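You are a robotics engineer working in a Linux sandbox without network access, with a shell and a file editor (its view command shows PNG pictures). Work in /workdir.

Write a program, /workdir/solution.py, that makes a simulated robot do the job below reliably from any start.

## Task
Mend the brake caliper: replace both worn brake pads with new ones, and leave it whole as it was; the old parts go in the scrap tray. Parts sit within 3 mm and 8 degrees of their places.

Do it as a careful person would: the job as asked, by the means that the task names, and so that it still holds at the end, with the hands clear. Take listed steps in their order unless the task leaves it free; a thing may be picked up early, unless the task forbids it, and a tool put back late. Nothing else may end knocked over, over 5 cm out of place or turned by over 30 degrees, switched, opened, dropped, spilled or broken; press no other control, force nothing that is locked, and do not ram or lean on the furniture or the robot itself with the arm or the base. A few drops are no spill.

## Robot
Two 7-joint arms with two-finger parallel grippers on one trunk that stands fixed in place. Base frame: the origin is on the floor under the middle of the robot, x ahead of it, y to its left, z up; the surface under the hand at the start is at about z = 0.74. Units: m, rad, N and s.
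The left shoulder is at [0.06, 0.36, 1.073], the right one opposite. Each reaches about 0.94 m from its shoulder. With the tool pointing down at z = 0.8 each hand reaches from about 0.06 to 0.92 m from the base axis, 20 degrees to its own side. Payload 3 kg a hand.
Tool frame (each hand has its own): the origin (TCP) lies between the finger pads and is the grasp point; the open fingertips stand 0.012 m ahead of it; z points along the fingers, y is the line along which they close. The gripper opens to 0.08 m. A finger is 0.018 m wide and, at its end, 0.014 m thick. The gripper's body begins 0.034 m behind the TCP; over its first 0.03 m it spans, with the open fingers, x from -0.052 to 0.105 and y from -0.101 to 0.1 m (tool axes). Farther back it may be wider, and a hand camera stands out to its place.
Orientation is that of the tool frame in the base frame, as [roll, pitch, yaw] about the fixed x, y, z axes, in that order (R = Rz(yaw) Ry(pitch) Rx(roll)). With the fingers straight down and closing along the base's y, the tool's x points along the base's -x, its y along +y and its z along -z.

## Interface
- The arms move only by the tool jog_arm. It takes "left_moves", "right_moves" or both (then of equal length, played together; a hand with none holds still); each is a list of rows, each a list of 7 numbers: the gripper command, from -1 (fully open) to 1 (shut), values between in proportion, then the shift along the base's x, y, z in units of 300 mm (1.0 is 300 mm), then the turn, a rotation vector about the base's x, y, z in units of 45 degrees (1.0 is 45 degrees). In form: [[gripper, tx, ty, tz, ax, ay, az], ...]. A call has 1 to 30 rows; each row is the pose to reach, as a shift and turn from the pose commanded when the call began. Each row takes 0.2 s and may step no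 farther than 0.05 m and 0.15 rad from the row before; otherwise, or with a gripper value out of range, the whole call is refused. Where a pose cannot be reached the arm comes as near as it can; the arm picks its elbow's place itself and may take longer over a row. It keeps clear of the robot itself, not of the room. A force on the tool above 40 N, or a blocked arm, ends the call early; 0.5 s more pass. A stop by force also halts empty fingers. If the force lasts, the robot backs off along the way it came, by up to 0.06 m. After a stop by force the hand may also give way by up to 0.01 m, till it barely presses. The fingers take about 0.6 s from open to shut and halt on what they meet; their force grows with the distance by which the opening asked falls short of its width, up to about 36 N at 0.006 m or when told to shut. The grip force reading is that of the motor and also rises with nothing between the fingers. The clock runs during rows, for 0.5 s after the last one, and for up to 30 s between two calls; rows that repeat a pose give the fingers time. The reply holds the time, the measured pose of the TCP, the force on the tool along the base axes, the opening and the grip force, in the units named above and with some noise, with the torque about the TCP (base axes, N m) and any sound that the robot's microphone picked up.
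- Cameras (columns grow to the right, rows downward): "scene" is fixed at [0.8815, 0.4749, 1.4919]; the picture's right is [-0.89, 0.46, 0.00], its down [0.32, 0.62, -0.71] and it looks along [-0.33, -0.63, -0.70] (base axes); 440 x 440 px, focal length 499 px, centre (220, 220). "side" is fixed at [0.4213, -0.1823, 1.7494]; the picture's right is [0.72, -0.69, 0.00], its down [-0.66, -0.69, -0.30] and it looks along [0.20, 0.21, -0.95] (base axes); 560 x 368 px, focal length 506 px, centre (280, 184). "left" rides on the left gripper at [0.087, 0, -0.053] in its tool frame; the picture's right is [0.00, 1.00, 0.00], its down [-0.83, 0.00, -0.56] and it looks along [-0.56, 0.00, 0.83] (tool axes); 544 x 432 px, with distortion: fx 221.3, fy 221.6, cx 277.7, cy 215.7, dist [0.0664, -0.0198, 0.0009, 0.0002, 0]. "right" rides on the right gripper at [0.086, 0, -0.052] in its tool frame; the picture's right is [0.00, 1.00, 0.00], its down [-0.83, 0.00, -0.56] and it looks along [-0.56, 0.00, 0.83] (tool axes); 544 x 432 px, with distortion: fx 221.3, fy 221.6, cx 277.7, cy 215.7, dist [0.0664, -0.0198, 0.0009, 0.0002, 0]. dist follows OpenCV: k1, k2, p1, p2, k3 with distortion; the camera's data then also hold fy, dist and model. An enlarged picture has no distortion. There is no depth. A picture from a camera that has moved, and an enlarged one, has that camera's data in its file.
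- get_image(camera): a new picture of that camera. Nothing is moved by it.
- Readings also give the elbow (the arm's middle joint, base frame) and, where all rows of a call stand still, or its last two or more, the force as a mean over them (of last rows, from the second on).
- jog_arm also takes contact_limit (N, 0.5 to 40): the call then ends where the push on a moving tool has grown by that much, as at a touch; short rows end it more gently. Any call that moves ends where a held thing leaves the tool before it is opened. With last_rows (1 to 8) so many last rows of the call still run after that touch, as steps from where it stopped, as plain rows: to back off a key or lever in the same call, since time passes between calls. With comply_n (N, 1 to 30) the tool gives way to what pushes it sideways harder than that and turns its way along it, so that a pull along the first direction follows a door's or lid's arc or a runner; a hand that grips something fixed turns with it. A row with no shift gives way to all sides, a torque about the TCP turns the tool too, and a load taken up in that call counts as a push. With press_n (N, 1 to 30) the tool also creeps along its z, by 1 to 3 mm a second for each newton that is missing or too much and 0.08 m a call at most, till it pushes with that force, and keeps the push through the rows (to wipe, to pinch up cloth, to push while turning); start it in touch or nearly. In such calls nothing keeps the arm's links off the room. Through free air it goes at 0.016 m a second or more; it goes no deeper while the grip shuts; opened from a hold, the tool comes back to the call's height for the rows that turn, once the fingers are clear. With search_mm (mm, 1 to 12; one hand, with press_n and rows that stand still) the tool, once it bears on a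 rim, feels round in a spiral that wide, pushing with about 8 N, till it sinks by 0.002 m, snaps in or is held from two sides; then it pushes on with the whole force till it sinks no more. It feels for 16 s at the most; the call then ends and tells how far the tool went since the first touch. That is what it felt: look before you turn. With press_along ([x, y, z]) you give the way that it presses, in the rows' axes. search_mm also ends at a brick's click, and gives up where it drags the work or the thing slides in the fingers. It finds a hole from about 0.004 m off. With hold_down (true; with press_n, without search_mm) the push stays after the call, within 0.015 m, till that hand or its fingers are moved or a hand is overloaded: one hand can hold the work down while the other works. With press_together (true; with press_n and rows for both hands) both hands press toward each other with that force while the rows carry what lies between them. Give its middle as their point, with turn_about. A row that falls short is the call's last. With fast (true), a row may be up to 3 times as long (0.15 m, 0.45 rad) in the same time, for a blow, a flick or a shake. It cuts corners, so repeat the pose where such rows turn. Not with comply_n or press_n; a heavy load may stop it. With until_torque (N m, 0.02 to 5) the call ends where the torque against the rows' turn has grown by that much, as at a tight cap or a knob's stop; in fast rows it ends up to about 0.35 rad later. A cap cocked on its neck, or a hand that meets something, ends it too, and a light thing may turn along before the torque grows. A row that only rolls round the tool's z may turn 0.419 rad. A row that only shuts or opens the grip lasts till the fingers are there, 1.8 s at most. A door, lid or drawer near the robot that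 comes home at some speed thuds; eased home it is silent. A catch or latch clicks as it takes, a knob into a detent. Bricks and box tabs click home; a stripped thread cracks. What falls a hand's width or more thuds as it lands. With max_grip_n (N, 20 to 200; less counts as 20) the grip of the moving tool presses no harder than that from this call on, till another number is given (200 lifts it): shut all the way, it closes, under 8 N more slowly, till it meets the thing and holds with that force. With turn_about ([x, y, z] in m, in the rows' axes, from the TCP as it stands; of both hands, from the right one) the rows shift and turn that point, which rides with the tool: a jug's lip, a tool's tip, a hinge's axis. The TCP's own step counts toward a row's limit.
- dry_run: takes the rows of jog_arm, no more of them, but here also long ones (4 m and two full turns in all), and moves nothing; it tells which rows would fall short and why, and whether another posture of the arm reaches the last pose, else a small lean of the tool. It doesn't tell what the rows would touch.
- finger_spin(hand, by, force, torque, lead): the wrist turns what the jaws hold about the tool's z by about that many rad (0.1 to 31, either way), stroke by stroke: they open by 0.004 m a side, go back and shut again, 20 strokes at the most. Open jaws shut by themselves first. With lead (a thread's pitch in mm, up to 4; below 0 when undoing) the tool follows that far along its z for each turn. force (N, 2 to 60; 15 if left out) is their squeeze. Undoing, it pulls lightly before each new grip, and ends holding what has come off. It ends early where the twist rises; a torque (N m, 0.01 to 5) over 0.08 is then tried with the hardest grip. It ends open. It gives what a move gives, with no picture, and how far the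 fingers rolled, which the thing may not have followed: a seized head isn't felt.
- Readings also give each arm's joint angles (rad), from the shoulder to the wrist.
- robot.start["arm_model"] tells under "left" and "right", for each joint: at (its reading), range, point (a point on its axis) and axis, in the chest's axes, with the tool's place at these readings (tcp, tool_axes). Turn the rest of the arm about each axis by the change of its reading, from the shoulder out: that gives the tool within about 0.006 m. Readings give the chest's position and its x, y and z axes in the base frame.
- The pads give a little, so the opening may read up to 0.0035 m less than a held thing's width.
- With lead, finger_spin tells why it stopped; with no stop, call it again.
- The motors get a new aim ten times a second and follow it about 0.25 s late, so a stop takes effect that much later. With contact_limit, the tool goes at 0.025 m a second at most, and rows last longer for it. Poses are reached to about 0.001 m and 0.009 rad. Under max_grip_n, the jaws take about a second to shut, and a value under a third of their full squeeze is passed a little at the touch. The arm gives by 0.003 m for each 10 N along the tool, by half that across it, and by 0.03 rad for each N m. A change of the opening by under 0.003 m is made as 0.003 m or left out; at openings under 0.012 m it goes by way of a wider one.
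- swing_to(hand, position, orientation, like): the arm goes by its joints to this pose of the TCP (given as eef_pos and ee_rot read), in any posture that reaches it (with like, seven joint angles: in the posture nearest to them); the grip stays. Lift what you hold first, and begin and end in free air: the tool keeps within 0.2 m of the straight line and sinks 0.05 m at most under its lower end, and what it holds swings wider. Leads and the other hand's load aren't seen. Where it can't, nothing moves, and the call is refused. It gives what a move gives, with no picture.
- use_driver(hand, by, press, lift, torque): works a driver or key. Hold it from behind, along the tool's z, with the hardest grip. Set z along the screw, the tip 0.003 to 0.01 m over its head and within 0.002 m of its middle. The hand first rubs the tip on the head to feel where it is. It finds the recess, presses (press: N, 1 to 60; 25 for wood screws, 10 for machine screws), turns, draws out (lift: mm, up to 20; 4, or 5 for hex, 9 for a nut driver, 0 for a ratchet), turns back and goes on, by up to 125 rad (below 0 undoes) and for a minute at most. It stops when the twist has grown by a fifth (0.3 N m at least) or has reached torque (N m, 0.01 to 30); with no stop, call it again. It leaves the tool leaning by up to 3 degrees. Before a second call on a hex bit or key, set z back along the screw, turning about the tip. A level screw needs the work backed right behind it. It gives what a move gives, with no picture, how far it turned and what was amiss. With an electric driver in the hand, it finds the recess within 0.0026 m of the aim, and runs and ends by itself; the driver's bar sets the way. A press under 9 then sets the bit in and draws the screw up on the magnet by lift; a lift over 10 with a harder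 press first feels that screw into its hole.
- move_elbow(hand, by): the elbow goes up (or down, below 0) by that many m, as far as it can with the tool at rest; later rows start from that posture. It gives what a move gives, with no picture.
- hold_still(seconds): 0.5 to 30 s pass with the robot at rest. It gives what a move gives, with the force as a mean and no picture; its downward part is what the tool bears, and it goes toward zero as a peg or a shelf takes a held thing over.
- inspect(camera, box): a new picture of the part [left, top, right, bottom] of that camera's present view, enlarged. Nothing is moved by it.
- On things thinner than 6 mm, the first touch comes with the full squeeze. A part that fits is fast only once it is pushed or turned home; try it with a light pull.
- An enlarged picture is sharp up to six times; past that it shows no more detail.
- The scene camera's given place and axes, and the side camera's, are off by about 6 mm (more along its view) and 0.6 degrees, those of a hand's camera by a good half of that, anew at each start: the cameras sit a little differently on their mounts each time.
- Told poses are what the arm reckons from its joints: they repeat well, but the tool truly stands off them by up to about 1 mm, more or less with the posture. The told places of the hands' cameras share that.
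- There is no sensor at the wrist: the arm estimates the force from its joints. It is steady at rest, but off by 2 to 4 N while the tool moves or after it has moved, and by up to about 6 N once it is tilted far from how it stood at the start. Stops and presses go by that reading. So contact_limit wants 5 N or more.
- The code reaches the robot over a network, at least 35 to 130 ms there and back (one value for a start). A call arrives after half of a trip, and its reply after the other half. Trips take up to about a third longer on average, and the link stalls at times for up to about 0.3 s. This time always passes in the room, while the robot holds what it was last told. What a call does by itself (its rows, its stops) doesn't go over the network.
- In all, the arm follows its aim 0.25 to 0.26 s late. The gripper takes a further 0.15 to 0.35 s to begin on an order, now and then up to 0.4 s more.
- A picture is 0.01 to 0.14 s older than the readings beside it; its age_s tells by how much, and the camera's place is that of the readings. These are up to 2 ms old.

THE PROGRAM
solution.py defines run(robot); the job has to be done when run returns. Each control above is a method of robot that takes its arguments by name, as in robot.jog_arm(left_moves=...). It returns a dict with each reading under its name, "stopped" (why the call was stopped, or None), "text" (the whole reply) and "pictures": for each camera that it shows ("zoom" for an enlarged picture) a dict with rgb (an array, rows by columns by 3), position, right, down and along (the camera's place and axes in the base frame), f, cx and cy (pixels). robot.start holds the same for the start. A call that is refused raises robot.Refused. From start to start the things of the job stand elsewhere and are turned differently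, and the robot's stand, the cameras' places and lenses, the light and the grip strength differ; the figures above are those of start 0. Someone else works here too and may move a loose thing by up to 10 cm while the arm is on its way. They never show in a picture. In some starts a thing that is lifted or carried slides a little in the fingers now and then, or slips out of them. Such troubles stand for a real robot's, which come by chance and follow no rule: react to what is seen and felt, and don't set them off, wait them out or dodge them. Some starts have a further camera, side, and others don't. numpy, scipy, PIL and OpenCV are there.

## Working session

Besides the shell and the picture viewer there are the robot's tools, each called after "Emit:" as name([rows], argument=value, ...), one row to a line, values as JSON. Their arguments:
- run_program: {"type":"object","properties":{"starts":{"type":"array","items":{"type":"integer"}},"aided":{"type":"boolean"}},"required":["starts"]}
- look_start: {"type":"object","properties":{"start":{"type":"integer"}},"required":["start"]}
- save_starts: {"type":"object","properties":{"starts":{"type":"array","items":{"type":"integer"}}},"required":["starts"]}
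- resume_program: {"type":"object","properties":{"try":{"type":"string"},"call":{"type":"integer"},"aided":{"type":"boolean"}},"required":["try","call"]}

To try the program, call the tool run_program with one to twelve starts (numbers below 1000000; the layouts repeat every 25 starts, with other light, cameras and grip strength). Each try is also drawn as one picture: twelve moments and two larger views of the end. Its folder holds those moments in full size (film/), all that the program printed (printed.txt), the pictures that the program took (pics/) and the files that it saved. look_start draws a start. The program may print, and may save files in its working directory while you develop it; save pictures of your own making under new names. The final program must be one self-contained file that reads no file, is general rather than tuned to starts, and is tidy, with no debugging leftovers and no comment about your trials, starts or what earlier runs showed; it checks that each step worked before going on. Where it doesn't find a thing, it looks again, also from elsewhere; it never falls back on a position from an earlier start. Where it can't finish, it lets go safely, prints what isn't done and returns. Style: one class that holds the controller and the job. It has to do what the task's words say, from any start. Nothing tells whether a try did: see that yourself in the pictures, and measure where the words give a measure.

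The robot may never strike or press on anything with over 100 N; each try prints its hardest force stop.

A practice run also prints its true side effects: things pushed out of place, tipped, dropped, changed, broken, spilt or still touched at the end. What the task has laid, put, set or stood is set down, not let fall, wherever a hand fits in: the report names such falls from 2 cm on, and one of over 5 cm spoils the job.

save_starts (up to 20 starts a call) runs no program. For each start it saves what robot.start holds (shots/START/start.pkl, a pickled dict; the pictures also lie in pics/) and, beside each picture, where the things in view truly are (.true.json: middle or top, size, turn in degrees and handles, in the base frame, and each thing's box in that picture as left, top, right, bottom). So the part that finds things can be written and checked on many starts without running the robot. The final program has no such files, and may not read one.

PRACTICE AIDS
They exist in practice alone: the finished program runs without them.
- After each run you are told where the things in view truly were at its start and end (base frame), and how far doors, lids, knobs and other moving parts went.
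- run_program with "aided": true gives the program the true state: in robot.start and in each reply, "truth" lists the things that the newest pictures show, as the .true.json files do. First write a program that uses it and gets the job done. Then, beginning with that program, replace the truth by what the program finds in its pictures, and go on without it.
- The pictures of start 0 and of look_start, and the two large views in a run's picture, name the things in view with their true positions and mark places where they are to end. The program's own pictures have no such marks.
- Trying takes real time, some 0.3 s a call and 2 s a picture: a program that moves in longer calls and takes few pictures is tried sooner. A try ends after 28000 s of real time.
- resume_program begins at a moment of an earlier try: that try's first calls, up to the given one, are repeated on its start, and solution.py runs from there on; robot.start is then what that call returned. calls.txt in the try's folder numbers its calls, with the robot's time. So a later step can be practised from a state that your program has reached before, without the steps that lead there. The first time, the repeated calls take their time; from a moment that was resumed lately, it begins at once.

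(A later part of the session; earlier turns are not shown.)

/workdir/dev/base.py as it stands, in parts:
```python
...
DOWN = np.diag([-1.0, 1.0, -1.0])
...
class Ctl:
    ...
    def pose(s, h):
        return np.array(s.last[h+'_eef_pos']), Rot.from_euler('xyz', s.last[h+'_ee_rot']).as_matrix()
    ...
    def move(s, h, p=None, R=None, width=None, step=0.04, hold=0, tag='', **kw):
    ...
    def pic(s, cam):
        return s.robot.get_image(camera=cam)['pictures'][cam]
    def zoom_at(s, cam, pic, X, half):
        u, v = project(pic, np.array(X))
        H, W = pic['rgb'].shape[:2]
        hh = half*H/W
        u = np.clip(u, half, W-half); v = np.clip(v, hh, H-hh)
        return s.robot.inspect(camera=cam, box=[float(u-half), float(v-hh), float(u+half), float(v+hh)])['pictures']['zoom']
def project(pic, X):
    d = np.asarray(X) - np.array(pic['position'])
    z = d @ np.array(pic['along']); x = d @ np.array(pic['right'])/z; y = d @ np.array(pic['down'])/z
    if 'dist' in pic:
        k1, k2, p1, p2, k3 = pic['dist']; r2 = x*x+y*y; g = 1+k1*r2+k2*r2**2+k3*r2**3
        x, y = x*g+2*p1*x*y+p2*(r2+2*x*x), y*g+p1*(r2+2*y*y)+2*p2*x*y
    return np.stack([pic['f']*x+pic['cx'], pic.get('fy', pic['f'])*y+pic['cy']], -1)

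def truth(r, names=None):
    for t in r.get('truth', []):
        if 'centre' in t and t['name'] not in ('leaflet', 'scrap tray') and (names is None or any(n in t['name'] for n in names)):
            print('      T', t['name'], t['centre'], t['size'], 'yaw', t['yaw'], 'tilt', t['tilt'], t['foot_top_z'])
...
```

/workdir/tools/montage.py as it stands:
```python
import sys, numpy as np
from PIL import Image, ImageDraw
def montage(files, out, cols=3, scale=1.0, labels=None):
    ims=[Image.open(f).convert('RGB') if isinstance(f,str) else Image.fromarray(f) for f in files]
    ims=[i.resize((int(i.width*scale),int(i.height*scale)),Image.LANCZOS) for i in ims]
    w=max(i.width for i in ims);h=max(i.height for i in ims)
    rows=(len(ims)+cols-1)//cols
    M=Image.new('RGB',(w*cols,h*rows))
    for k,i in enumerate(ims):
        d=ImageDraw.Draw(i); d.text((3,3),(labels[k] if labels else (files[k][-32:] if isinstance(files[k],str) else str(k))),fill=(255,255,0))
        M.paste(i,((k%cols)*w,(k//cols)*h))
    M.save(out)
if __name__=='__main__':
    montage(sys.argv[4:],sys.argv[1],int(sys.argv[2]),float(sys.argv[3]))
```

```bash
cd /workdir && R=$(ls -d runs/* | tail -1); grep -E "^in|T |spring|heard|stopped" $R/printed.txt | cut -c1-150 | head -44; tail -3 $R/calls.txt; python3 tools/montage.py pics/m.png 4 0.75 $(ls $R/pics/*zoom.png | head -12)
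```

```text
      T new brake pad [0.629, 0.209, 0.776] [0.044, 0.009, 0.057] yaw -90.0 tilt 3 [0.748, 0.805]
      T new brake pad [0.663, -0.06, 0.845] [0.044, 0.009, 0.057] yaw 90.0 tilt 1 [0.816, 0.874]
in left t 163.0 p [0.6653, -0.0603, 0.8639] r [-3.141, 0.005, -3.138] F [-2.1, 1.6, 4.7] M [0.0, -0.16, 0.1] w 0.0195 g 36.1   q  cmd-meas [-0.55  0.3
in left t 164.3 p [0.6655, -0.0599, 0.8631] r [-3.138, 0.009, -3.138] F [0.3, 0.3, -0.4] M [-0.08, -0.07, 0.02] w 0.0195 g 35.2 STOP stopped in row 3 
     ["stopped in row 3 (left hand): the force on the tool changed by as much as was asked; the commanded pose now lies on the row's line, as far alon
      T new brake pad [0.629, 0.209, 0.776] [0.044, 0.009, 0.057] yaw -90.0 tilt 3 [0.748, 0.805]
      T new brake pad [0.663, -0.06, 0.838] [0.044, 0.009, 0.057] yaw 90.0 tilt 1 [0.809, 0.867]
      T new brake pad [0.629, 0.209, 0.776] [0.044, 0.009, 0.057] yaw -90.0 tilt 3 [0.748, 0.805]
      T new brake pad [0.661, -0.06, 0.8] [0.044, 0.009, 0.057] yaw 90.0 tilt 1 [0.772, 0.829]
      T new brake pad [0.648, -0.061, 0.845] [0.044, 0.009, 0.057] yaw -90.0 tilt 1 [0.817, 0.874]
      T new brake pad [0.661, -0.06, 0.8] [0.044, 0.009, 0.057] yaw 90.0 tilt 1 [0.772, 0.829]
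in left t 181.0 p [0.6452, -0.0601, 0.8601] r [3.136, -0.007, 3.136] F [1.2, -0.4, -1.3] M [0.07, -0.11, -0.03] w 0.0195 g 36.1   q  cmd-meas [ 0.05  
in left t 182.2 p [0.6454, -0.0599, 0.8501] r [3.138, -0.009, 3.136] F [-1.3, 0.3, -1.4] M [-0.02, -0.31, -0.07] w 0.0195 g 36.4   q  cmd-meas [-0.15 
in left t 183.4 p [0.6453, -0.0594, 0.8405] r [3.138, -0.009, 3.136] F [0.1, 0.3, -1.8] M [-0.13, -0.16, 0.1] w 0.0195 g 36.3   q  cmd-meas [-0.05 -0.
in left t 184.6 p [0.6452, -0.0598, 0.8304] r [3.138, -0.009, 3.136] F [0.2, 0.9, -0.7] M [-0.14, -0.07, 0.05] w 0.0195 g 36.1   q  cmd-meas [ 0.05 -0
in left t 185.6 p [0.6452, -0.0599, 0.8261] r [3.138, -0.009, 3.136] F [0.1, -0.3, 0.1] M [-0.01, -0.09, 0.07] w 0.0195 g 35.5   q  cmd-meas [ 0.05 -0
in left t 186.4 p [0.6454, -0.0599, 0.826] r [3.14, -0.009, 3.136] F [-1.1, 0.8, 4.0] M [-0.04, -0.03, 0.06] w 0.0195 g 36.4   q  cmd-meas [-0.15 -0.1
      T new brake pad [0.648, -0.06, 0.8] [0.044, 0.009, 0.057] yaw -90.0 tilt 1 [0.772, 0.829]
      T new brake pad [0.661, -0.06, 0.8] [0.044, 0.009, 0.057] yaw 90.0 tilt 1 [0.772, 0.829]
      T new brake pad [0.649, -0.06, 0.8] [0.044, 0.009, 0.057] yaw -90.0 tilt 2 [0.772, 0.829]
      T new brake pad [0.661, -0.06, 0.8] [0.044, 0.009, 0.057] yaw 90.0 tilt 1 [0.772, 0.829]
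      T pad spring [0.655, -0.06, 0.84] [0.052, 0.013, 0.013] yaw -90.0 tilt 0 [0.834, 0.847]
spring right t 207.3 p [0.655, -0.0595, 0.8256] r [3.141, 0.0, -3.14] F [-1.1, -0.3, 1.3] M [0.04, -0.14, 0.19] w 0.0514 g 17.4   q  cmd-meas [ 0.  -0
      T pad spring [0.655, -0.06, 0.817] [0.052, 0.013, 0.013] yaw -90.0 tilt 0 [0.81, 0.823]
      T pad spring [0.656, -0.06, 0.816] [0.052, 0.013, 0.013] yaw -90.0 tilt 0 [0.81, 0.823]
      T pad pin [0.594, -0.06, 0.819] [0.012, 0.012, 0.063] yaw -90.0 tilt 90 [0.812, 0.825]
202 220.0 s jog_arm
203 220.1 s get_image
204 220.2 s inspect
```

View /workdir/pics/m.png

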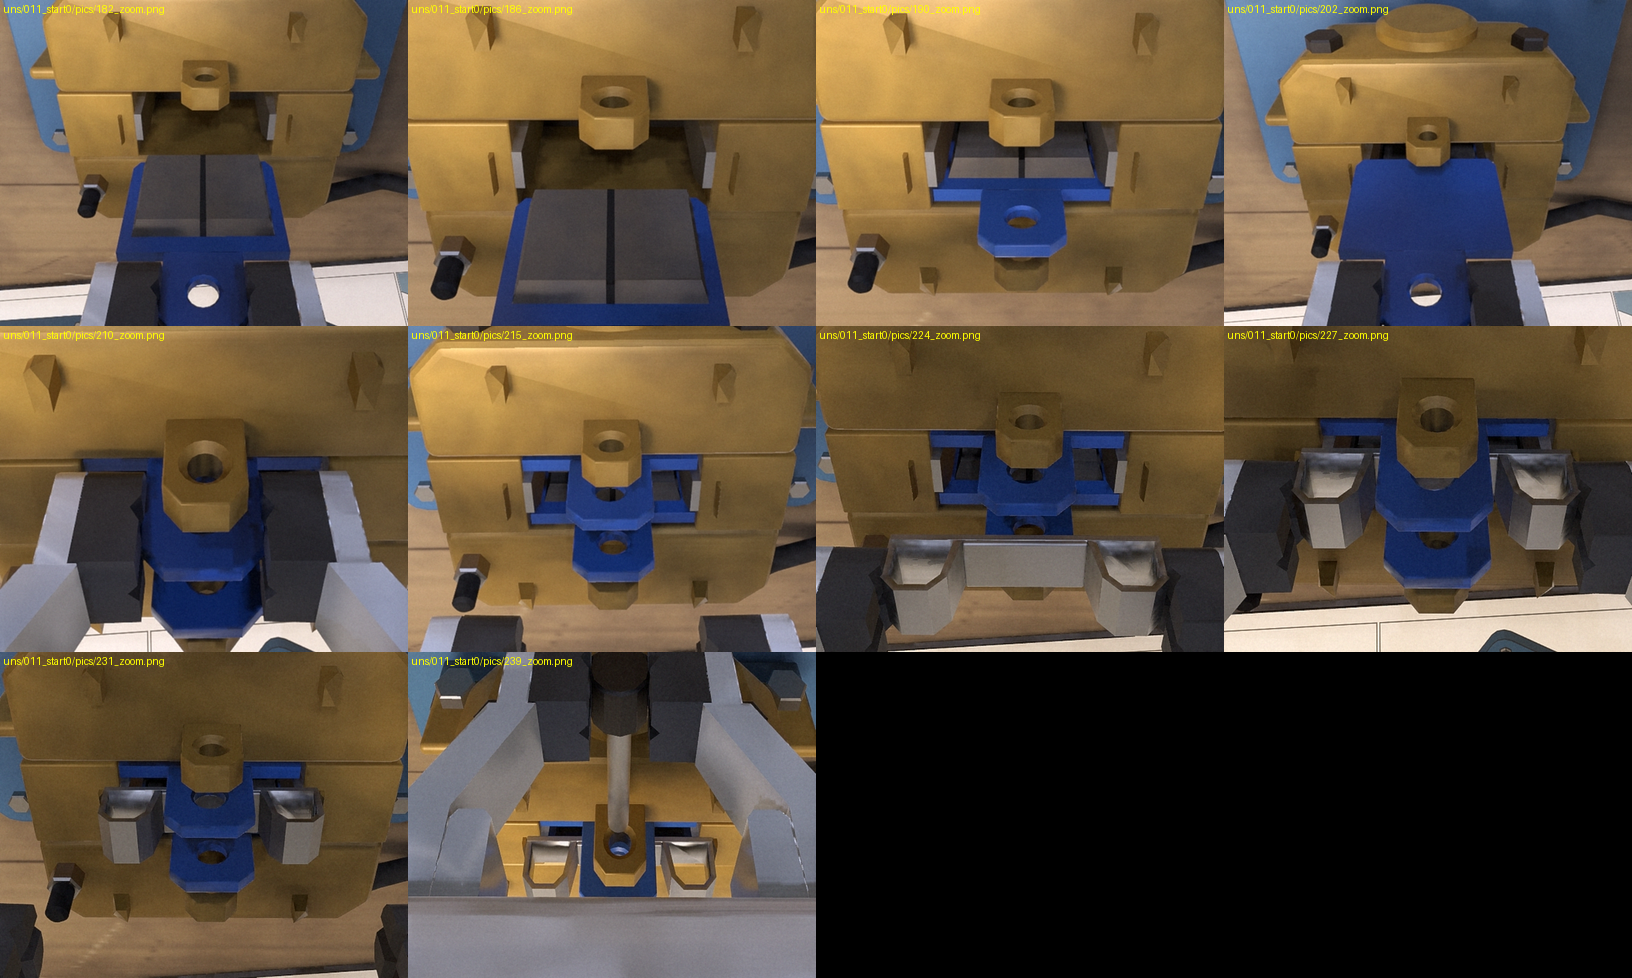

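```bash
cd /workdir && cat > solution.py <<'EOF'
import sys, os
sys.path.insert(0, '/workdir/dev')
from base import *
def run(robot):
    c = Ctl(robot)
    C = np.array([0.655, -0.06, 0.81])
    h = 'right'
    def look(X=C, half=80, names=['pin']):
        r = robot.get_image(camera=h); truth(r, names)
        c.zoom_at(h, r['pictures'][h], X, half)
    for x in (-0.084, -0.08, -0.07, -0.06, -0.05, -0.044, -0.04, -0.036, -0.033, -0.031, -0.029):
        c.move(h, C + [x, 0.0005, 0.0162], step=0.002, contact_limit=25, tag='in')
        truth(robot.get_image(camera=h), ['pin'])
        if c.last['stopped']: break
    look()
    c.move(h, C + [-0.036, 0.0005, 0.0162], step=0.002, tag='tug')
    c.move(h, C + [-0.032, 0.0005, 0.0162], step=0.002, tag='tug')
    c.move(h, width=0.017, hold=3)
    c.move(h, C + [-0.035, 0, 0.05])
    look()
    c.move(h, C + [-0.15, -0.1, 0.05], DOWN, width=0.08)
    c.move(h, C + [-0.15, -0.1005, -0.052], step=0.01, contact_limit=6)
    c.move(h, width=0, max_grip_n=200)
    c.move(h, C + [-0.15, -0.1, 0.06])
    c.move(h, C + [0, 0, 0.045])
    look(names=['cover'], half=150)
    for z in (0.03, 0.024, 0.02, 0.018, 0.016, 0.014, 0.012):
        c.move(h, C + [0, 0, z], step=0.002, contact_limit=25, tag='cov')
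        truth(robot.get_image(camera=h), ['cover'])
        if c.last['stopped']: break
    c.move(h, width=0.08, hold=3)
    c.move(h, C + [0, 0, 0.08])
    look(names=['cover'], half=120)
EOF
```

```text
(no output)
```

Emit:
resume_program(try="runs/011_start0", call=202, aided=true)

```text
start 0: the program ran to its end; ended at 266 s after 55 calls; force stops 0; side effects: none; picture: runs/012_start0/film.png
truly, at the start (base frame, m): new brake pad middle [0.629, 0.209, 0.776], turned -90.0 degrees; new brake pad middle [0.629, 0.141, 0.776], turned -90.0 degrees; dust cover middle [0.655, -0.06, 0.828], turned -90.0 degrees; scrap tray top [0.645, -0.325, 0.744], turned -90.0 degrees; scrap tray middle [0.645, -0.325, 0.754], turned -90.0 degrees
truly, at the end (base frame, m): new brake pad middle [0.649, -0.06, 0.8], turned -90.0 degrees; new brake pad middle [0.661, -0.06, 0.8], turned 90.0 degrees; pad spring middle [0.656, -0.06, 0.816], turned -90.0 degrees; pad pin middle [0.649, -0.06, 0.819], turned -90.0 degrees; dust cover middle [0.655, -0.06, 0.829], turned -90.0 degrees; worn brake pad middle [0.637, -0.359, 0.746], turned -90.0 degrees; worn brake pad middle [0.638, -0.29, 0.746], turned 90.0 degrees; scrap tray top [0.645, -0.325, 0.744], turned -90.0 degrees; leaflet middle [0.916, -0.025, 0.873], turned -83.0 degrees; scrap tray middle [0.645, -0.325, 0.754], turned -90.0 degrees
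2, -0.15] w 0.0616 g 36.2   q  cmd-meas [-0.3  0.8  0.1]
 right t 252.2 p [0.6556, -0.0605, 0.8552] r [-3.138, -0.004, 3.138] F [-0.9, 0.7, -0.7] M [-0.15, -0.06, -0.06] w 0.0616 g 36.2   q  cmd-meas [-0.6  0.5 -0.2]
      T dust cover [0.656, -0.061, 0.854] [0.062, 0.084, 0.036] yaw -90.0 tilt 0 [0.836, 0.872]
cov right t 254.6 p [0.6559, -0.0609, 0.84] r [-3.138, -0.004, 3.138] F [0.3, 0.9, -1.0] M [-0.22, 0.03, 0.04] w 0.0616 g 35.9   q  cmd-meas [-0.9  0.9  0. ]
      T dust cover [0.656, -0.061, 0.84] [0.062, 0.084, 0.036] yaw -90.0 tilt 0 [0.822, 0.858]
cov right t 256.1 p [0.6559, -0.0609, 0.8345] r [-3.138, -0.004, 3.138] F [-0.3, 0.7, -1.2] M [-0.15, -0.14, 0.15] w 0.0616 g 35.9   q  cmd-meas [-0.9  0.9 -0.5]
      T dust cover [0.656, -0.061, 0.834] [0.062, 0.084, 0.036] yaw -90.0 tilt 0 [0.816, 0.852]
cov right t 257.4 p [0.6554, -0.0598, 0.8302] r [-3.14, -0.005, 3.138] F [-2.7, 1.4, -1.0] M [0.01, -0.08, 0.0] w 0.0616 g 36.0   q  cmd-meas [-0.4 -0.2 -0.2]
      T dust cover [0.655, -0.06, 0.83] [0.062, 0.084, 0.036] yaw -90.0 tilt 0 [0.812, 0.848]
cov right t 258.5 p [0.6554, -0.0599, 0.8297] r [3.141, -0.003, 3.138] F [-2.4, 2.9, 0.7] M [0.1, -0.07, -0.05] w 0.0616 g 36.0   q  cmd-meas [-0.4 -0.1 -1.7]
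      T dust cover [0.655, -0.06, 0.829] [0.062, 0.084, 0.036] yaw -90.0 tilt 0 [0.811, 0.847]
cov right t 259.6 p [0.6555, -0.0597, 0.8296] r [3.141, -0.003, 3.138] F [-3.8, 2.1, 4.5] M [0.07, -0.05, -0.06] w 0.0616 g 36.2   q  cmd-meas [-0.5 -0.3 -3.6]
      T dust cover [0.655, -0.06, 0.829] [0.062, 0.084, 0.036] yaw -90.0 tilt 0 [0.811, 0.847]
cov right t 260.7 p [0.6557, -0.0596, 0.8296] r [3.141, -0.003, 3.138] F [-5.4, 1.2, 8.4] M [0.07, -0.02, -0.07] w 0.0616 g 36.3   q  cmd-meas [-0.7 -0.4 -5.6]
      T dust cover [0.656, -0.06, 0.829] [0.062, 0.084, 0.036] yaw -90.0 tilt 0 [0.811, 0.847]
cov right t 261.8 p [0.6557, -0.0594, 0.8295] r [3.141, -0.001, 3.138] F [-5.0, -0.1, 11.8] M [0.05, 0.0, -0.04] w 0.0616 g 36.4   q  cmd-meas [-0.7 -0.6 -7.5]
      T dust cover [0.656, -0.06, 0.829] [0.062, 0.084, 0.036] yaw -90.0 tilt 0 [0.811, 0.847]
 right t 264.5 p [0.6556, -0.0594, 0.8297] r [-3.14, -0.003, 3.137] F [-0.1, -1.2, -0.4] M [0.11, 0.01, -0.05] w 0.0797 g 0.0   q  cmd-meas [-0.6 -0.6 -7.7]
 right t 265.6 p [0.6549, -0.061, 0.8902] r [-3.14, 0.0, 3.14] F [0.3, 0.1, -0.9] M [-0.04, -0.03, -0.09] w 0.0797 g 0.0   q  cmd-meas [ 0.1  1.  -0.2]
      T dust cover [0.655, -0.06, 0.829] [0.062, 0.084, 0.036] yaw -90.0 tilt 0 [0.811, 0.847]
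```

```bash
cd /workdir && R=$(ls -d runs/* | tail -1); cat $R/printed.txt | cut -c1-180 | sed 's/ q  cmd-meas//' | head -48
```

```text
in right t 221.4 p [0.5711, -0.0602, 0.8261] r [-3.14, 0.0, -3.14] F [-0.1, -0.2, -1.0] M [-0.1, -0.16, -0.16] w 0.0106 g 36.5   [-0.1  0.7  0.1]
      T pad pin [0.601, -0.061, 0.819] [0.012, 0.012, 0.063] yaw -90.0 tilt 90 [0.812, 0.825]
in right t 222.7 p [0.5758, -0.06, 0.8263] r [-3.14, 0.0, -3.138] F [-0.2, -0.4, -1.1] M [-0.12, -0.02, -0.08] w 0.0106 g 36.0   [-0.8  0.5 -0.1]
      T pad pin [0.605, -0.06, 0.819] [0.012, 0.012, 0.063] yaw -90.0 tilt 90 [0.813, 0.825]
in right t 224.4 p [0.5852, -0.0602, 0.8263] r [-3.14, 0.0, -3.138] F [0.2, 0.9, -1.0] M [-0.12, 0.1, 0.0] w 0.0106 g 36.0   [-0.2  0.7 -0.1]
      T pad pin [0.615, -0.06, 0.819] [0.012, 0.012, 0.063] yaw -89.0 tilt 90 [0.813, 0.825]
in right t 226.3 p [0.5949, -0.0598, 0.8265] r [-3.14, -0.002, -3.138] F [-3.3, 1.1, -2.0] M [-0.18, -0.03, 0.07] w 0.0106 g 35.9   [ 0.1  0.3 -0.3]
      T pad pin [0.625, -0.06, 0.819] [0.012, 0.012, 0.063] yaw -89.0 tilt 90 [0.813, 0.825]
in right t 228.2 p [0.5994, -0.0593, 0.8254] r [-3.136, -0.009, -3.138] F [-17.4, -1.4, 1.6] M [0.06, -0.1, -0.14] w 0.0106 g 36.8   [ 5.6 -0.2  0.8]
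      T pad pin [0.629, -0.06, 0.818] [0.012, 0.012, 0.063] yaw -90.0 tilt 91 [0.812, 0.825]
in right t 229.7 p [0.6083, -0.0593, 0.8258] r [-3.138, -0.007, -3.138] F [-7.6, 1.1, -1.3] M [-0.13, 0.03, -0.15] w 0.0106 g 36.0   [ 2.7 -0.2  0.4]
      T pad pin [0.637, -0.06, 0.819] [0.012, 0.012, 0.063] yaw -90.0 tilt 91 [0.812, 0.825]
in right t 231.0 p [0.6125, -0.0594, 0.8259] r [-3.138, -0.005, -3.138] F [-8.0, 1.1, -0.4] M [-0.26, 0.01, -0.27] w 0.0106 g 35.8   [ 2.5 -0.1  0.3]
      T pad pin [0.641, -0.06, 0.819] [0.012, 0.012, 0.063] yaw -90.0 tilt 91 [0.812, 0.826]
in right t 232.3 p [0.6165, -0.0592, 0.8257] r [-3.138, -0.005, -3.138] F [-8.2, -0.2, -1.1] M [-0.07, 0.01, -0.14] w 0.0106 g 35.4   [ 2.5 -0.3  0.5]
      T pad pin [0.645, -0.06, 0.819] [0.012, 0.012, 0.063] yaw -90.0 tilt 91 [0.812, 0.826]
in right t 233.4 p [0.6191, -0.0595, 0.8261] r [-3.138, -0.005, -3.138] F [-8.9, -0.1, -0.6] M [-0.15, -0.05, -0.03] w 0.0106 g 36.1   [2.9 0.  0.1]
     ['heard: snap']
      T pad pin [0.648, -0.06, 0.819] [0.012, 0.012, 0.063] yaw -90.0 tilt 91 [0.812, 0.826]
in right t 234.5 p [0.6203, -0.0594, 0.8257] r [-3.138, -0.007, -3.138] F [-11.6, -0.1, -0.6] M [-0.15, -0.07, -0.01] w 0.0106 g 36.4   [ 3.7 -0.1  0.5]
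      T pad pin [0.649, -0.06, 0.819] [0.012, 0.012, 0.063] yaw -90.0 tilt 91 [0.812, 0.826]
in right t 235.6 p [0.6204, -0.0593, 0.8258] r [-3.136, -0.011, -3.138] F [-18.5, -1.6, 1.4] M [-0.17, -0.07, -0.05] w 0.0106 g 35.9   [ 5.6 -0.2  0.4]
      T pad pin [0.649, -0.06, 0.819] [0.012, 0.012, 0.063] yaw -90.0 tilt 91 [0.812, 0.826]
      T pad pin [0.649, -0.06, 0.819] [0.012, 0.012, 0.063] yaw -90.0 tilt 91 [0.812, 0.826]
tug right t 237.3 p [0.6203, -0.0595, 0.826] r [-3.141, -0.002, -3.138] F [0.9, 2.2, -3.3] M [-0.11, -0.09, 0.06] w 0.0106 g 35.7   [-1.3  0.   0.2]
tug right t 238.5 p [0.6204, -0.0594, 0.8261] r [-3.138, -0.004, -3.138] F [-10.8, -1.0, 1.2] M [-0.15, -0.16, -0.04] w 0.0106 g 36.0   [ 2.6 -0.1  0.1]
 right t 240.5 p [0.6203, -0.0594, 0.8261] r [-3.14, -0.002, -3.14] F [-0.9, -0.3, -1.0] M [-0.13, -0.17, -0.01] w 0.0167 g 0.0   [ 2.7 -0.1  0.1]
 right t 241.3 p [0.6205, -0.061, 0.8593] r [-3.14, -0.002, -3.14] F [-0.2, 0.3, -2.1] M [-0.18, 0.13, -0.14] w 0.0167 g 0.1   [-0.5  1.   0.7]
      T pad pin [0.649, -0.06, 0.819] [0.012, 0.012, 0.063] yaw -90.0 tilt 90 [0.812, 0.825]
 right t 242.9 p [0.5053, -0.1612, 0.8593] r [-3.141, 0.0, 3.136] F [-0.4, 0.6, -1.5] M [-0.1, -0.1, -0.02] w 0.0799 g 0.0   [-0.3  1.2  0.7]
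 right t 247.6 p [0.5054, -0.1606, 0.7585] r [-3.138, -0.004, 3.138] F [0.0, -0.2, -0.6] M [-0.07, -0.03, -0.04] w 0.0799 g 0.0   [-0.4  0.1 -0.5]
 right t 249.3 p [0.5054, -0.1607, 0.7584] r [-3.14, -0.004, 3.138] F [0.3, -0.2, -0.8] M [-0.07, -0.01, -0.04] w 0.0616 g 36.2   [-0.4  0.2 -0.4]
 right t 250.5 p [0.5053, -0.1608, 0.8699] r [-3.138, -0.005, 3.138] F [-0.1, -0.4, -1.9] M [0.09, -0.12, -0.15] w 0.0616 g 36.2   [-0.3  0.8  0.1]
 right t 252.2 p [0.6556, -0.0605, 0.8552] r [-3.138, -0.004, 3.138] F [-0.9, 0.7, -0.7] M [-0.15, -0.06, -0.06] w 0.0616 g 36.2   [-0.6  0.5 -0.2]
      T dust cover [0.656, -0.061, 0.854] [0.062, 0.084, 0.036] yaw -90.0 tilt 0 [0.836, 0.872]
cov right t 254.6 p [0.6559, -0.0609, 0.84] r [-3.138, -0.004, 3.138] F [0.3, 0.9, -1.0] M [-0.22, 0.03, 0.04] w 0.0616 g 35.9   [-0.9  0.9  0. ]
      T dust cover [0.656, -0.061, 0.84] [0.062, 0.084, 0.036] yaw -90.0 tilt 0 [0.822, 0.858]
cov right t 256.1 p [0.6559, -0.0609, 0.8345] r [-3.138, -0.004, 3.138] F [-0.3, 0.7, -1.2] M [-0.15, -0.14, 0.15] w 0.0616 g 35.9   [-0.9  0.9 -0.5]
      T dust cover [0.656, -0.061, 0.834] [0.062, 0.084, 0.036] yaw -90.0 tilt 0 [0.816, 0.852]
cov right t 257.4 p [0.6554, -0.0598, 0.8302] r [-3.14, -0.005, 3.138] F [-2.7, 1.4, -1.0] M [0.01, -0.08, 0.0] w 0.0616 g 36.0   [-0.4 -0.2 -0.2]
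      T dust cover [0.655, -0.06, 0.83] [0.062, 0.084, 0.036] yaw -90.0 tilt 0 [0.812, 0.848]
cov right t 258.5 p [0.6554, -0.0599, 0.8297] r [3.141, -0.003, 3.138] F [-2.4, 2.9, 0.7] M [0.1, -0.07, -0.05] w 0.0616 g 36.0   [-0.4 -0.1 -1.7]
      T dust cover [0.655, -0.06, 0.829] [0.062, 0.084, 0.036] yaw -90.0 tilt 0 [0.811, 0.847]
cov right t 259.6 p [0.6555, -0.0597, 0.8296] r [3.141, -0.003, 3.138] F [-3.8, 2.1, 4.5] M [0.07, -0.05, -0.06] w 0.0616 g 36.2   [-0.5 -0.3 -3.6]
      T dust cover [0.655, -0.06, 0.829] [0.062, 0.084, 0.036] yaw -90.0 tilt 0 [0.811, 0.847]
cov right t 260.7 p [0.6557, -0.0596, 0.8296] r [3.141, -0.003, 3.138] F [-5.4, 1.2, 8.4] M [0.07, -0.02, -0.07] w 0.0616 g 36.3   [-0.7 -0.4 -5.6]
      T dust cover [0.656, -0.06, 0.829] [0.062, 0.084, 0.036] yaw -90.0 tilt 0 [0.811, 0.847]
cov right t 261.8 p [0.6557, -0.0594, 0.8295] r [3.141, -0.001, 3.138] F [-5.0, -0.1, 11.8] M [0.05, 0.0, -0.04] w 0.0616 g 36.4   [-0.7 -0.6 -7.5]
```

```bash
cd /workdir && R=$(ls -d runs/* | tail -1); tail -8 $R/calls.txt; cat > solution.py <<'EOF'
import sys, os
sys.path.insert(0, '/workdir/dev')
from base import *
def run(robot):
    c = Ctl(robot)
    C = np.array([0.655, -0.06, 0.81])
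    h = 'right'
    c.cmd[h] = (C + [0, 0, 0.012], DOWN)
    for z in (0.010, 0.008, 0.006, 0.004, 0.002):
        c.move(h, C + [0, 0, z], step=0.002, tag='cov')
        truth(robot.get_image(camera=h), ['cover'])
        if c.last['stopped'] or 'snap' in c.last['text']: break
    c.move(h, C + [0, 0, 0.018], step=0.004, tag='relax')
    c.move(h, C + [0, 0, 0.020], step=0.004, tag='tug')
    truth(robot.get_image(camera=h), ['cover'])
    c.move(h, C + [0, 0, 0.018], step=0.004, tag='relax')
    c.move(h, width=0.08, hold=3)
    c.move(h, C + [0, 0, 0.08])
    for w in (0.08, 0.05, 0.02, 0.0):
        c.move(h, width=w, hold=2)
        p = c.pic(h); c.zoom_at(h, p, c.pose(h)[0], 140 if w > 0.03 else 60)
EOF
```

```text
250 260.7 s jog_arm
251 260.8 s get_image
252 261.8 s jog_arm
253 261.9 s get_image
254 264.5 s jog_arm
255 265.6 s jog_arm
256 265.7 s get_image
257 265.9 s inspect
```

Emit:
resume_program(try="runs/012_start0", call=253, aided=true)

```text
start 0: the program ran to its end; ended at 278 s after 24 calls; force stops 0; side effects: none; picture: runs/013_start0/film.png
truly, at the start (base frame, m): new brake pad middle [0.629, 0.209, 0.776], turned -90.0 degrees; new brake pad middle [0.629, 0.141, 0.776], turned -90.0 degrees; dust cover middle [0.655, -0.06, 0.828], turned -90.0 degrees; scrap tray top [0.645, -0.325, 0.744], turned -90.0 degrees; scrap tray middle [0.645, -0.325, 0.754], turned -90.0 degrees
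truly, at the end (base frame, m): new brake pad middle [0.649, -0.06, 0.8], turned -90.0 degrees; new brake pad middle [0.661, -0.06, 0.8], turned 90.0 degrees; pad spring middle [0.656, -0.06, 0.816], turned -90.0 degrees; dust cover middle [0.655, -0.06, 0.828], turned -90.0 degrees; worn brake pad middle [0.637, -0.359, 0.746], turned -90.0 degrees; worn brake pad middle [0.638, -0.29, 0.746], turned 90.0 degrees; scrap tray top [0.645, -0.325, 0.744], turned -90.0 degrees; leaflet middle [0.916, -0.025, 0.873], turned -83.0 degrees; scrap tray middle [0.645, -0.325, 0.754], turned -90.0 degrees
cov right t 262.9 p [0.6557, -0.0596, 0.8295] r [-3.14, -0.003, 3.138] F [-8.7, -0.9, 16.5] M [0.04, 0.05, -0.07] w 0.0616 g 35.4   q  cmd-meas [-0.7 -0.4 -9.5]
      T dust cover [0.656, -0.06, 0.829] [0.062, 0.084, 0.036] yaw -90.0 tilt 0 [0.811, 0.847]
cov right t 264.0 p [0.6557, -0.0595, 0.8295] r [-3.14, -0.002, 3.138] F [-10.2, -1.8, 20.4] M [0.01, 0.08, -0.04] w 0.0616 g 36.2   q  cmd-meas [ -0.7  -0.5 -11.5]
      T dust cover [0.656, -0.06, 0.829] [0.062, 0.084, 0.036] yaw -90.0 tilt 0 [0.811, 0.847]
cov right t 265.1 p [0.6552, -0.0593, 0.8284] r [-3.142, 0.0, 3.138] F [-11.0, -2.1, 22.4] M [-0.11, 0.21, -0.07] w 0.0616 g 36.0   q  cmd-meas [ -0.2  -0.7 -12.4]
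     ['heard: snap']
      T dust cover [0.655, -0.06, 0.828] [0.062, 0.084, 0.036] yaw -90.0 tilt 0 [0.81, 0.846]
relax right t 266.6 p [0.6552, -0.0593, 0.8284] r [-3.142, 0.0, 3.138] F [-2.0, 3.0, -0.9] M [0.0, -0.1, -0.08] w 0.0616 g 35.9   q  cmd-meas [-0.2 -0.7 -0.4]
tug right t 267.4 p [0.6552, -0.0593, 0.8284] r [-3.142, 0.0, 3.138] F [-0.4, 3.8, -5.0] M [0.02, -0.15, -0.1] w 0.0616 g 36.0   q  cmd-meas [-0.2 -0.7  1.6]
      T dust cover [0.655, -0.06, 0.828] [0.062, 0.084, 0.036] yaw -90.0 tilt 0 [0.81, 0.846]
relax right t 268.3 p [0.6552, -0.0593, 0.8284] r [-3.142, 0.0, 3.138] F [-1.9, 2.9, -1.1] M [0.01, -0.1, -0.09] w 0.0616 g 36.2   q  cmd-meas [-0.2 -0.7 -0.4]
 right t 270.1 p [0.6558, -0.0608, 0.8283] r [-3.142, 0.0, 3.138] F [-0.7, -0.2, -1.9] M [-0.01, -0.22, -0.08] w 0.0797 g 0.1   q  cmd-meas [-0.8  0.8 -0.3]
 right t 271.1 p [0.6554, -0.0607, 0.8905] r [-3.142, 0.0, 3.14] F [0.4, 0.5, -0.9] M [-0.07, 0.11, -0.11] w 0.0797 g 0.1   q  cmd-meas [-0.4  0.7 -0.5]
 right t 272.3 p [0.6555, -0.0607, 0.8905] r [-3.142, 0.0, 3.138] F [0.0, 0.9, -0.9] M [-0.12, 0.03, -0.14] w 0.0797 g 0.1   q  cmd-meas [-0.5  0.7 -0.5]
 right t 274.1 p [0.6554, -0.0607, 0.8905] r [-3.142, 0.0, 3.138] F [0.0, 0.9, -1.0] M [-0.13, 0.03, -0.15] w 0.0496 g 0.1   q  cmd-meas [-0.4  0.7 -0.5]
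 right t 276.3 p [0.6554, -0.0607, 0.8905] r [-3.142, 0.0, 3.138] F [0.1, 0.9, -0.9] M [-0.12, 0.03, -0.15] w 0.0196 g 0.1   q  cmd-meas [-0.4  0.7 -0.5]
 right t 278.1 p [0.6554, -0.0607, 0.8905] r [-3.142, 0.0, 3.138] F [0.0, 0.9, -1.0] M [-0.12, 0.02, -0.15] w 0.0 g 28.0   q  cmd-meas [-0.4  0.7 -0.5]
```

```bash
cd /workdir && R=$(ls -d runs/* | tail -1); python3 tools/montage.py pics/m.png 2 1.4 $(ls $R/pics/*zoom.png | head -12)
```

```text
(no output)
```

View /workdir/pics/m.png

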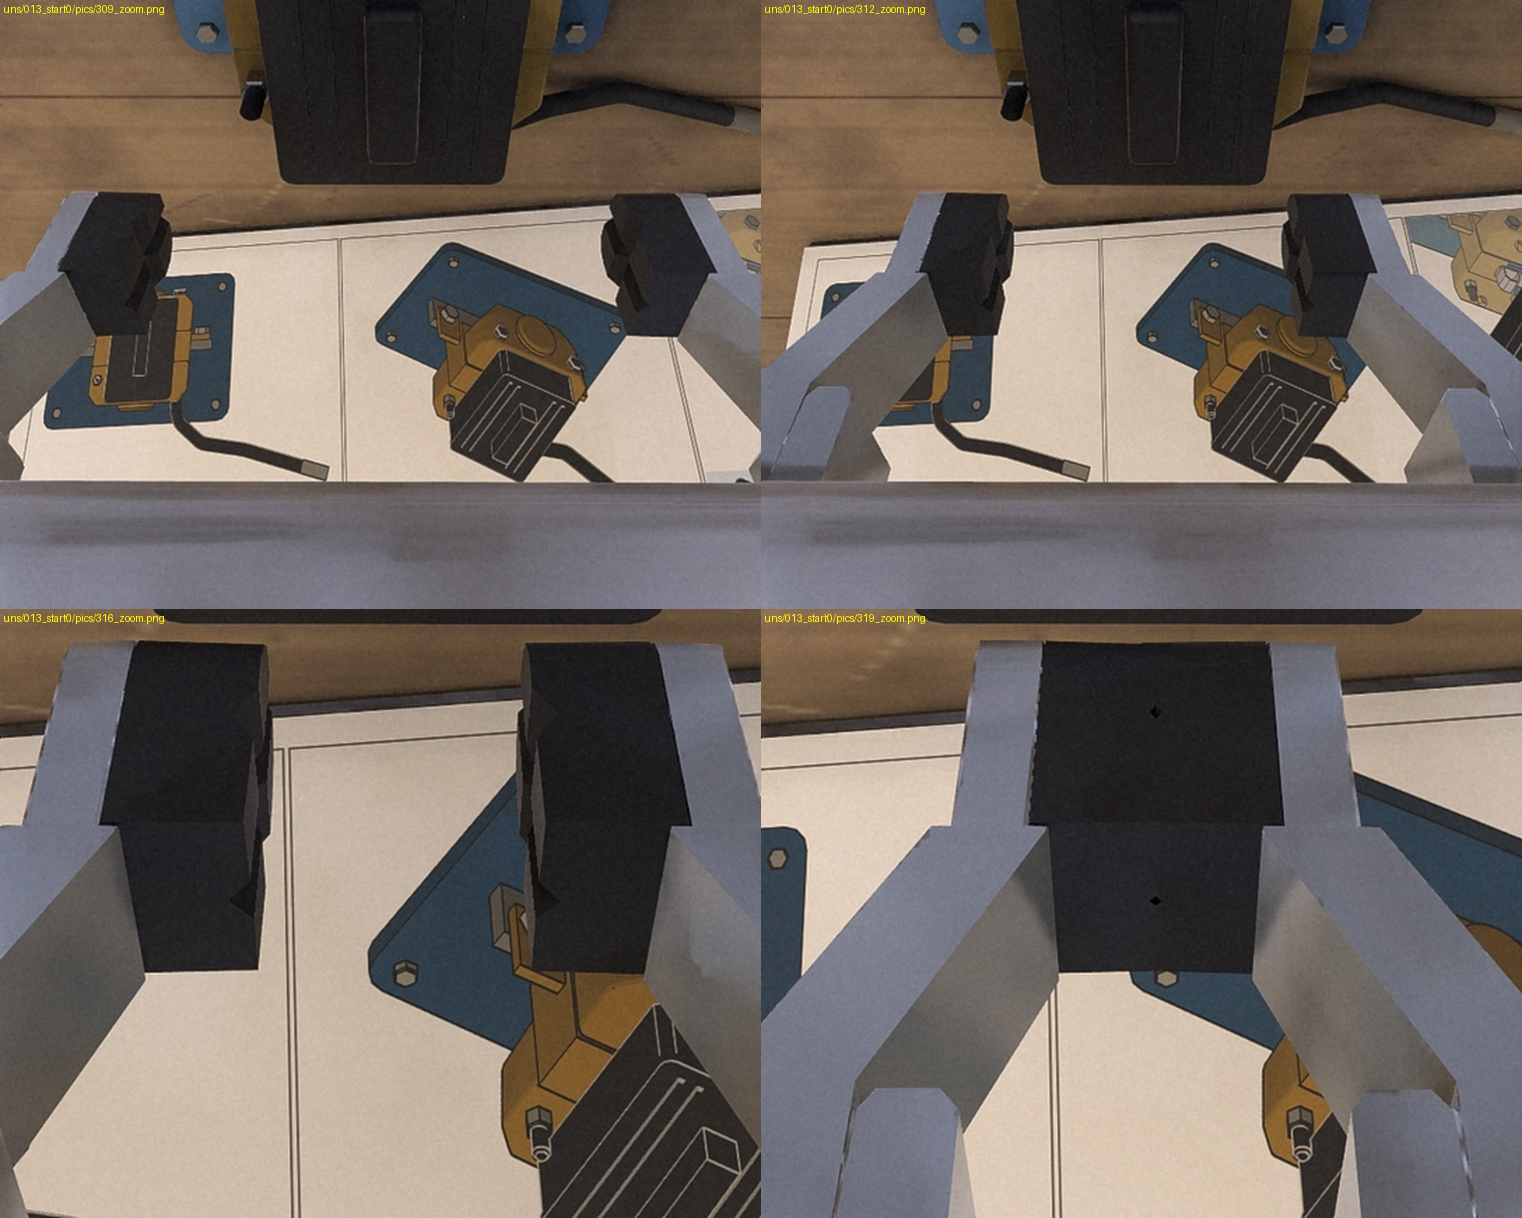

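```bash
cd /workdir && cat > dev/off.py <<'EOF'
import json, glob, os, numpy as np, cv2
from PIL import Image
from base import *
def load(path):
    p = json.load(open(path.replace('.png', '.json')))
    for k in ('position', 'right', 'down', 'along'): p[k] = np.array(p[k], float)
    p['rgb'] = np.array(Image.open(path).convert('RGB')); p['name'] = path
    return p
def corrected(p, e):
    q = dict(p); R = np.stack([p['right'], p['down'], p['along']], 1)
    U, _, V = np.linalg.svd(R); R = U @ V
    q['position'] = p['position'] + R @ e[:3]
    R = R @ Rot.from_rotvec(e[3:6]).as_matrix()
    q['right'], q['down'], q['along'] = R.T
    return q
def ortho(p, O, U, V, su, sv, res=0.0002, grid=0.01):
    us = np.arange(-su, su, res); vs = np.arange(-sv, sv, res)
    X = np.array(O) + us[None, :, None]*np.array(U) + vs[:, None, None]*np.array(V)
    uv = project(p, X).astype(np.float32)
    im = cv2.remap(p['rgb'], uv[..., 0], uv[..., 1], cv2.INTER_CUBIC)
    if grid:
        ov = im.copy()
        for g in np.arange(-np.floor(su/grid), su/grid): 
            c = int(round((g*grid+su)/res)); cv2.line(ov, (c, 0), (c, len(vs)), (0, 255, 0) if g else (255,0,0), 1); cv2.putText(im, '%d' % round(g*grid*1000), (c+2, 22), 0, 0.35, (255, 255, 255))
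        for g in np.arange(-np.floor(sv/grid), sv/grid):
            c = int(round((g*grid+sv)/res)); cv2.line(ov, (0, c), (len(us), c), (0, 255, 0) if g else (255,0,0), 1); cv2.putText(im, '%d' % round(g*grid*1000), (2, c-2), 0, 0.35, (255, 255, 255))
        im = cv2.addWeighted(im, 0.75, ov, 0.25, 0)
    return im
EOF
cat > /tmp/a.py <<'EOF'
import sys; sys.path[:0]=['/workdir/dev','/workdir/tools']
from off import *
from montage import montage
from scipy.optimize import least_squares
C=np.array([0.655,-0.06,0.81])
fs=sorted(glob.glob('runs/005_start0/pics/*_right.png'))+['runs/004_start0/pics/003_right.png','runs/004_start0/pics/009_right.png']
fs=[f for f in fs if '000_' not in f]
ims=[ortho(load(f),C+[0,0,-0.061],[0,1,0],[1,0,0],0.085,0.065,0.0004) for f in fs]
montage(ims,'pics/m.png',4,1.0,labels=[f[-14:] for f in fs])
EOF
python3 /tmp/a.py
```

```text
(no output)
```

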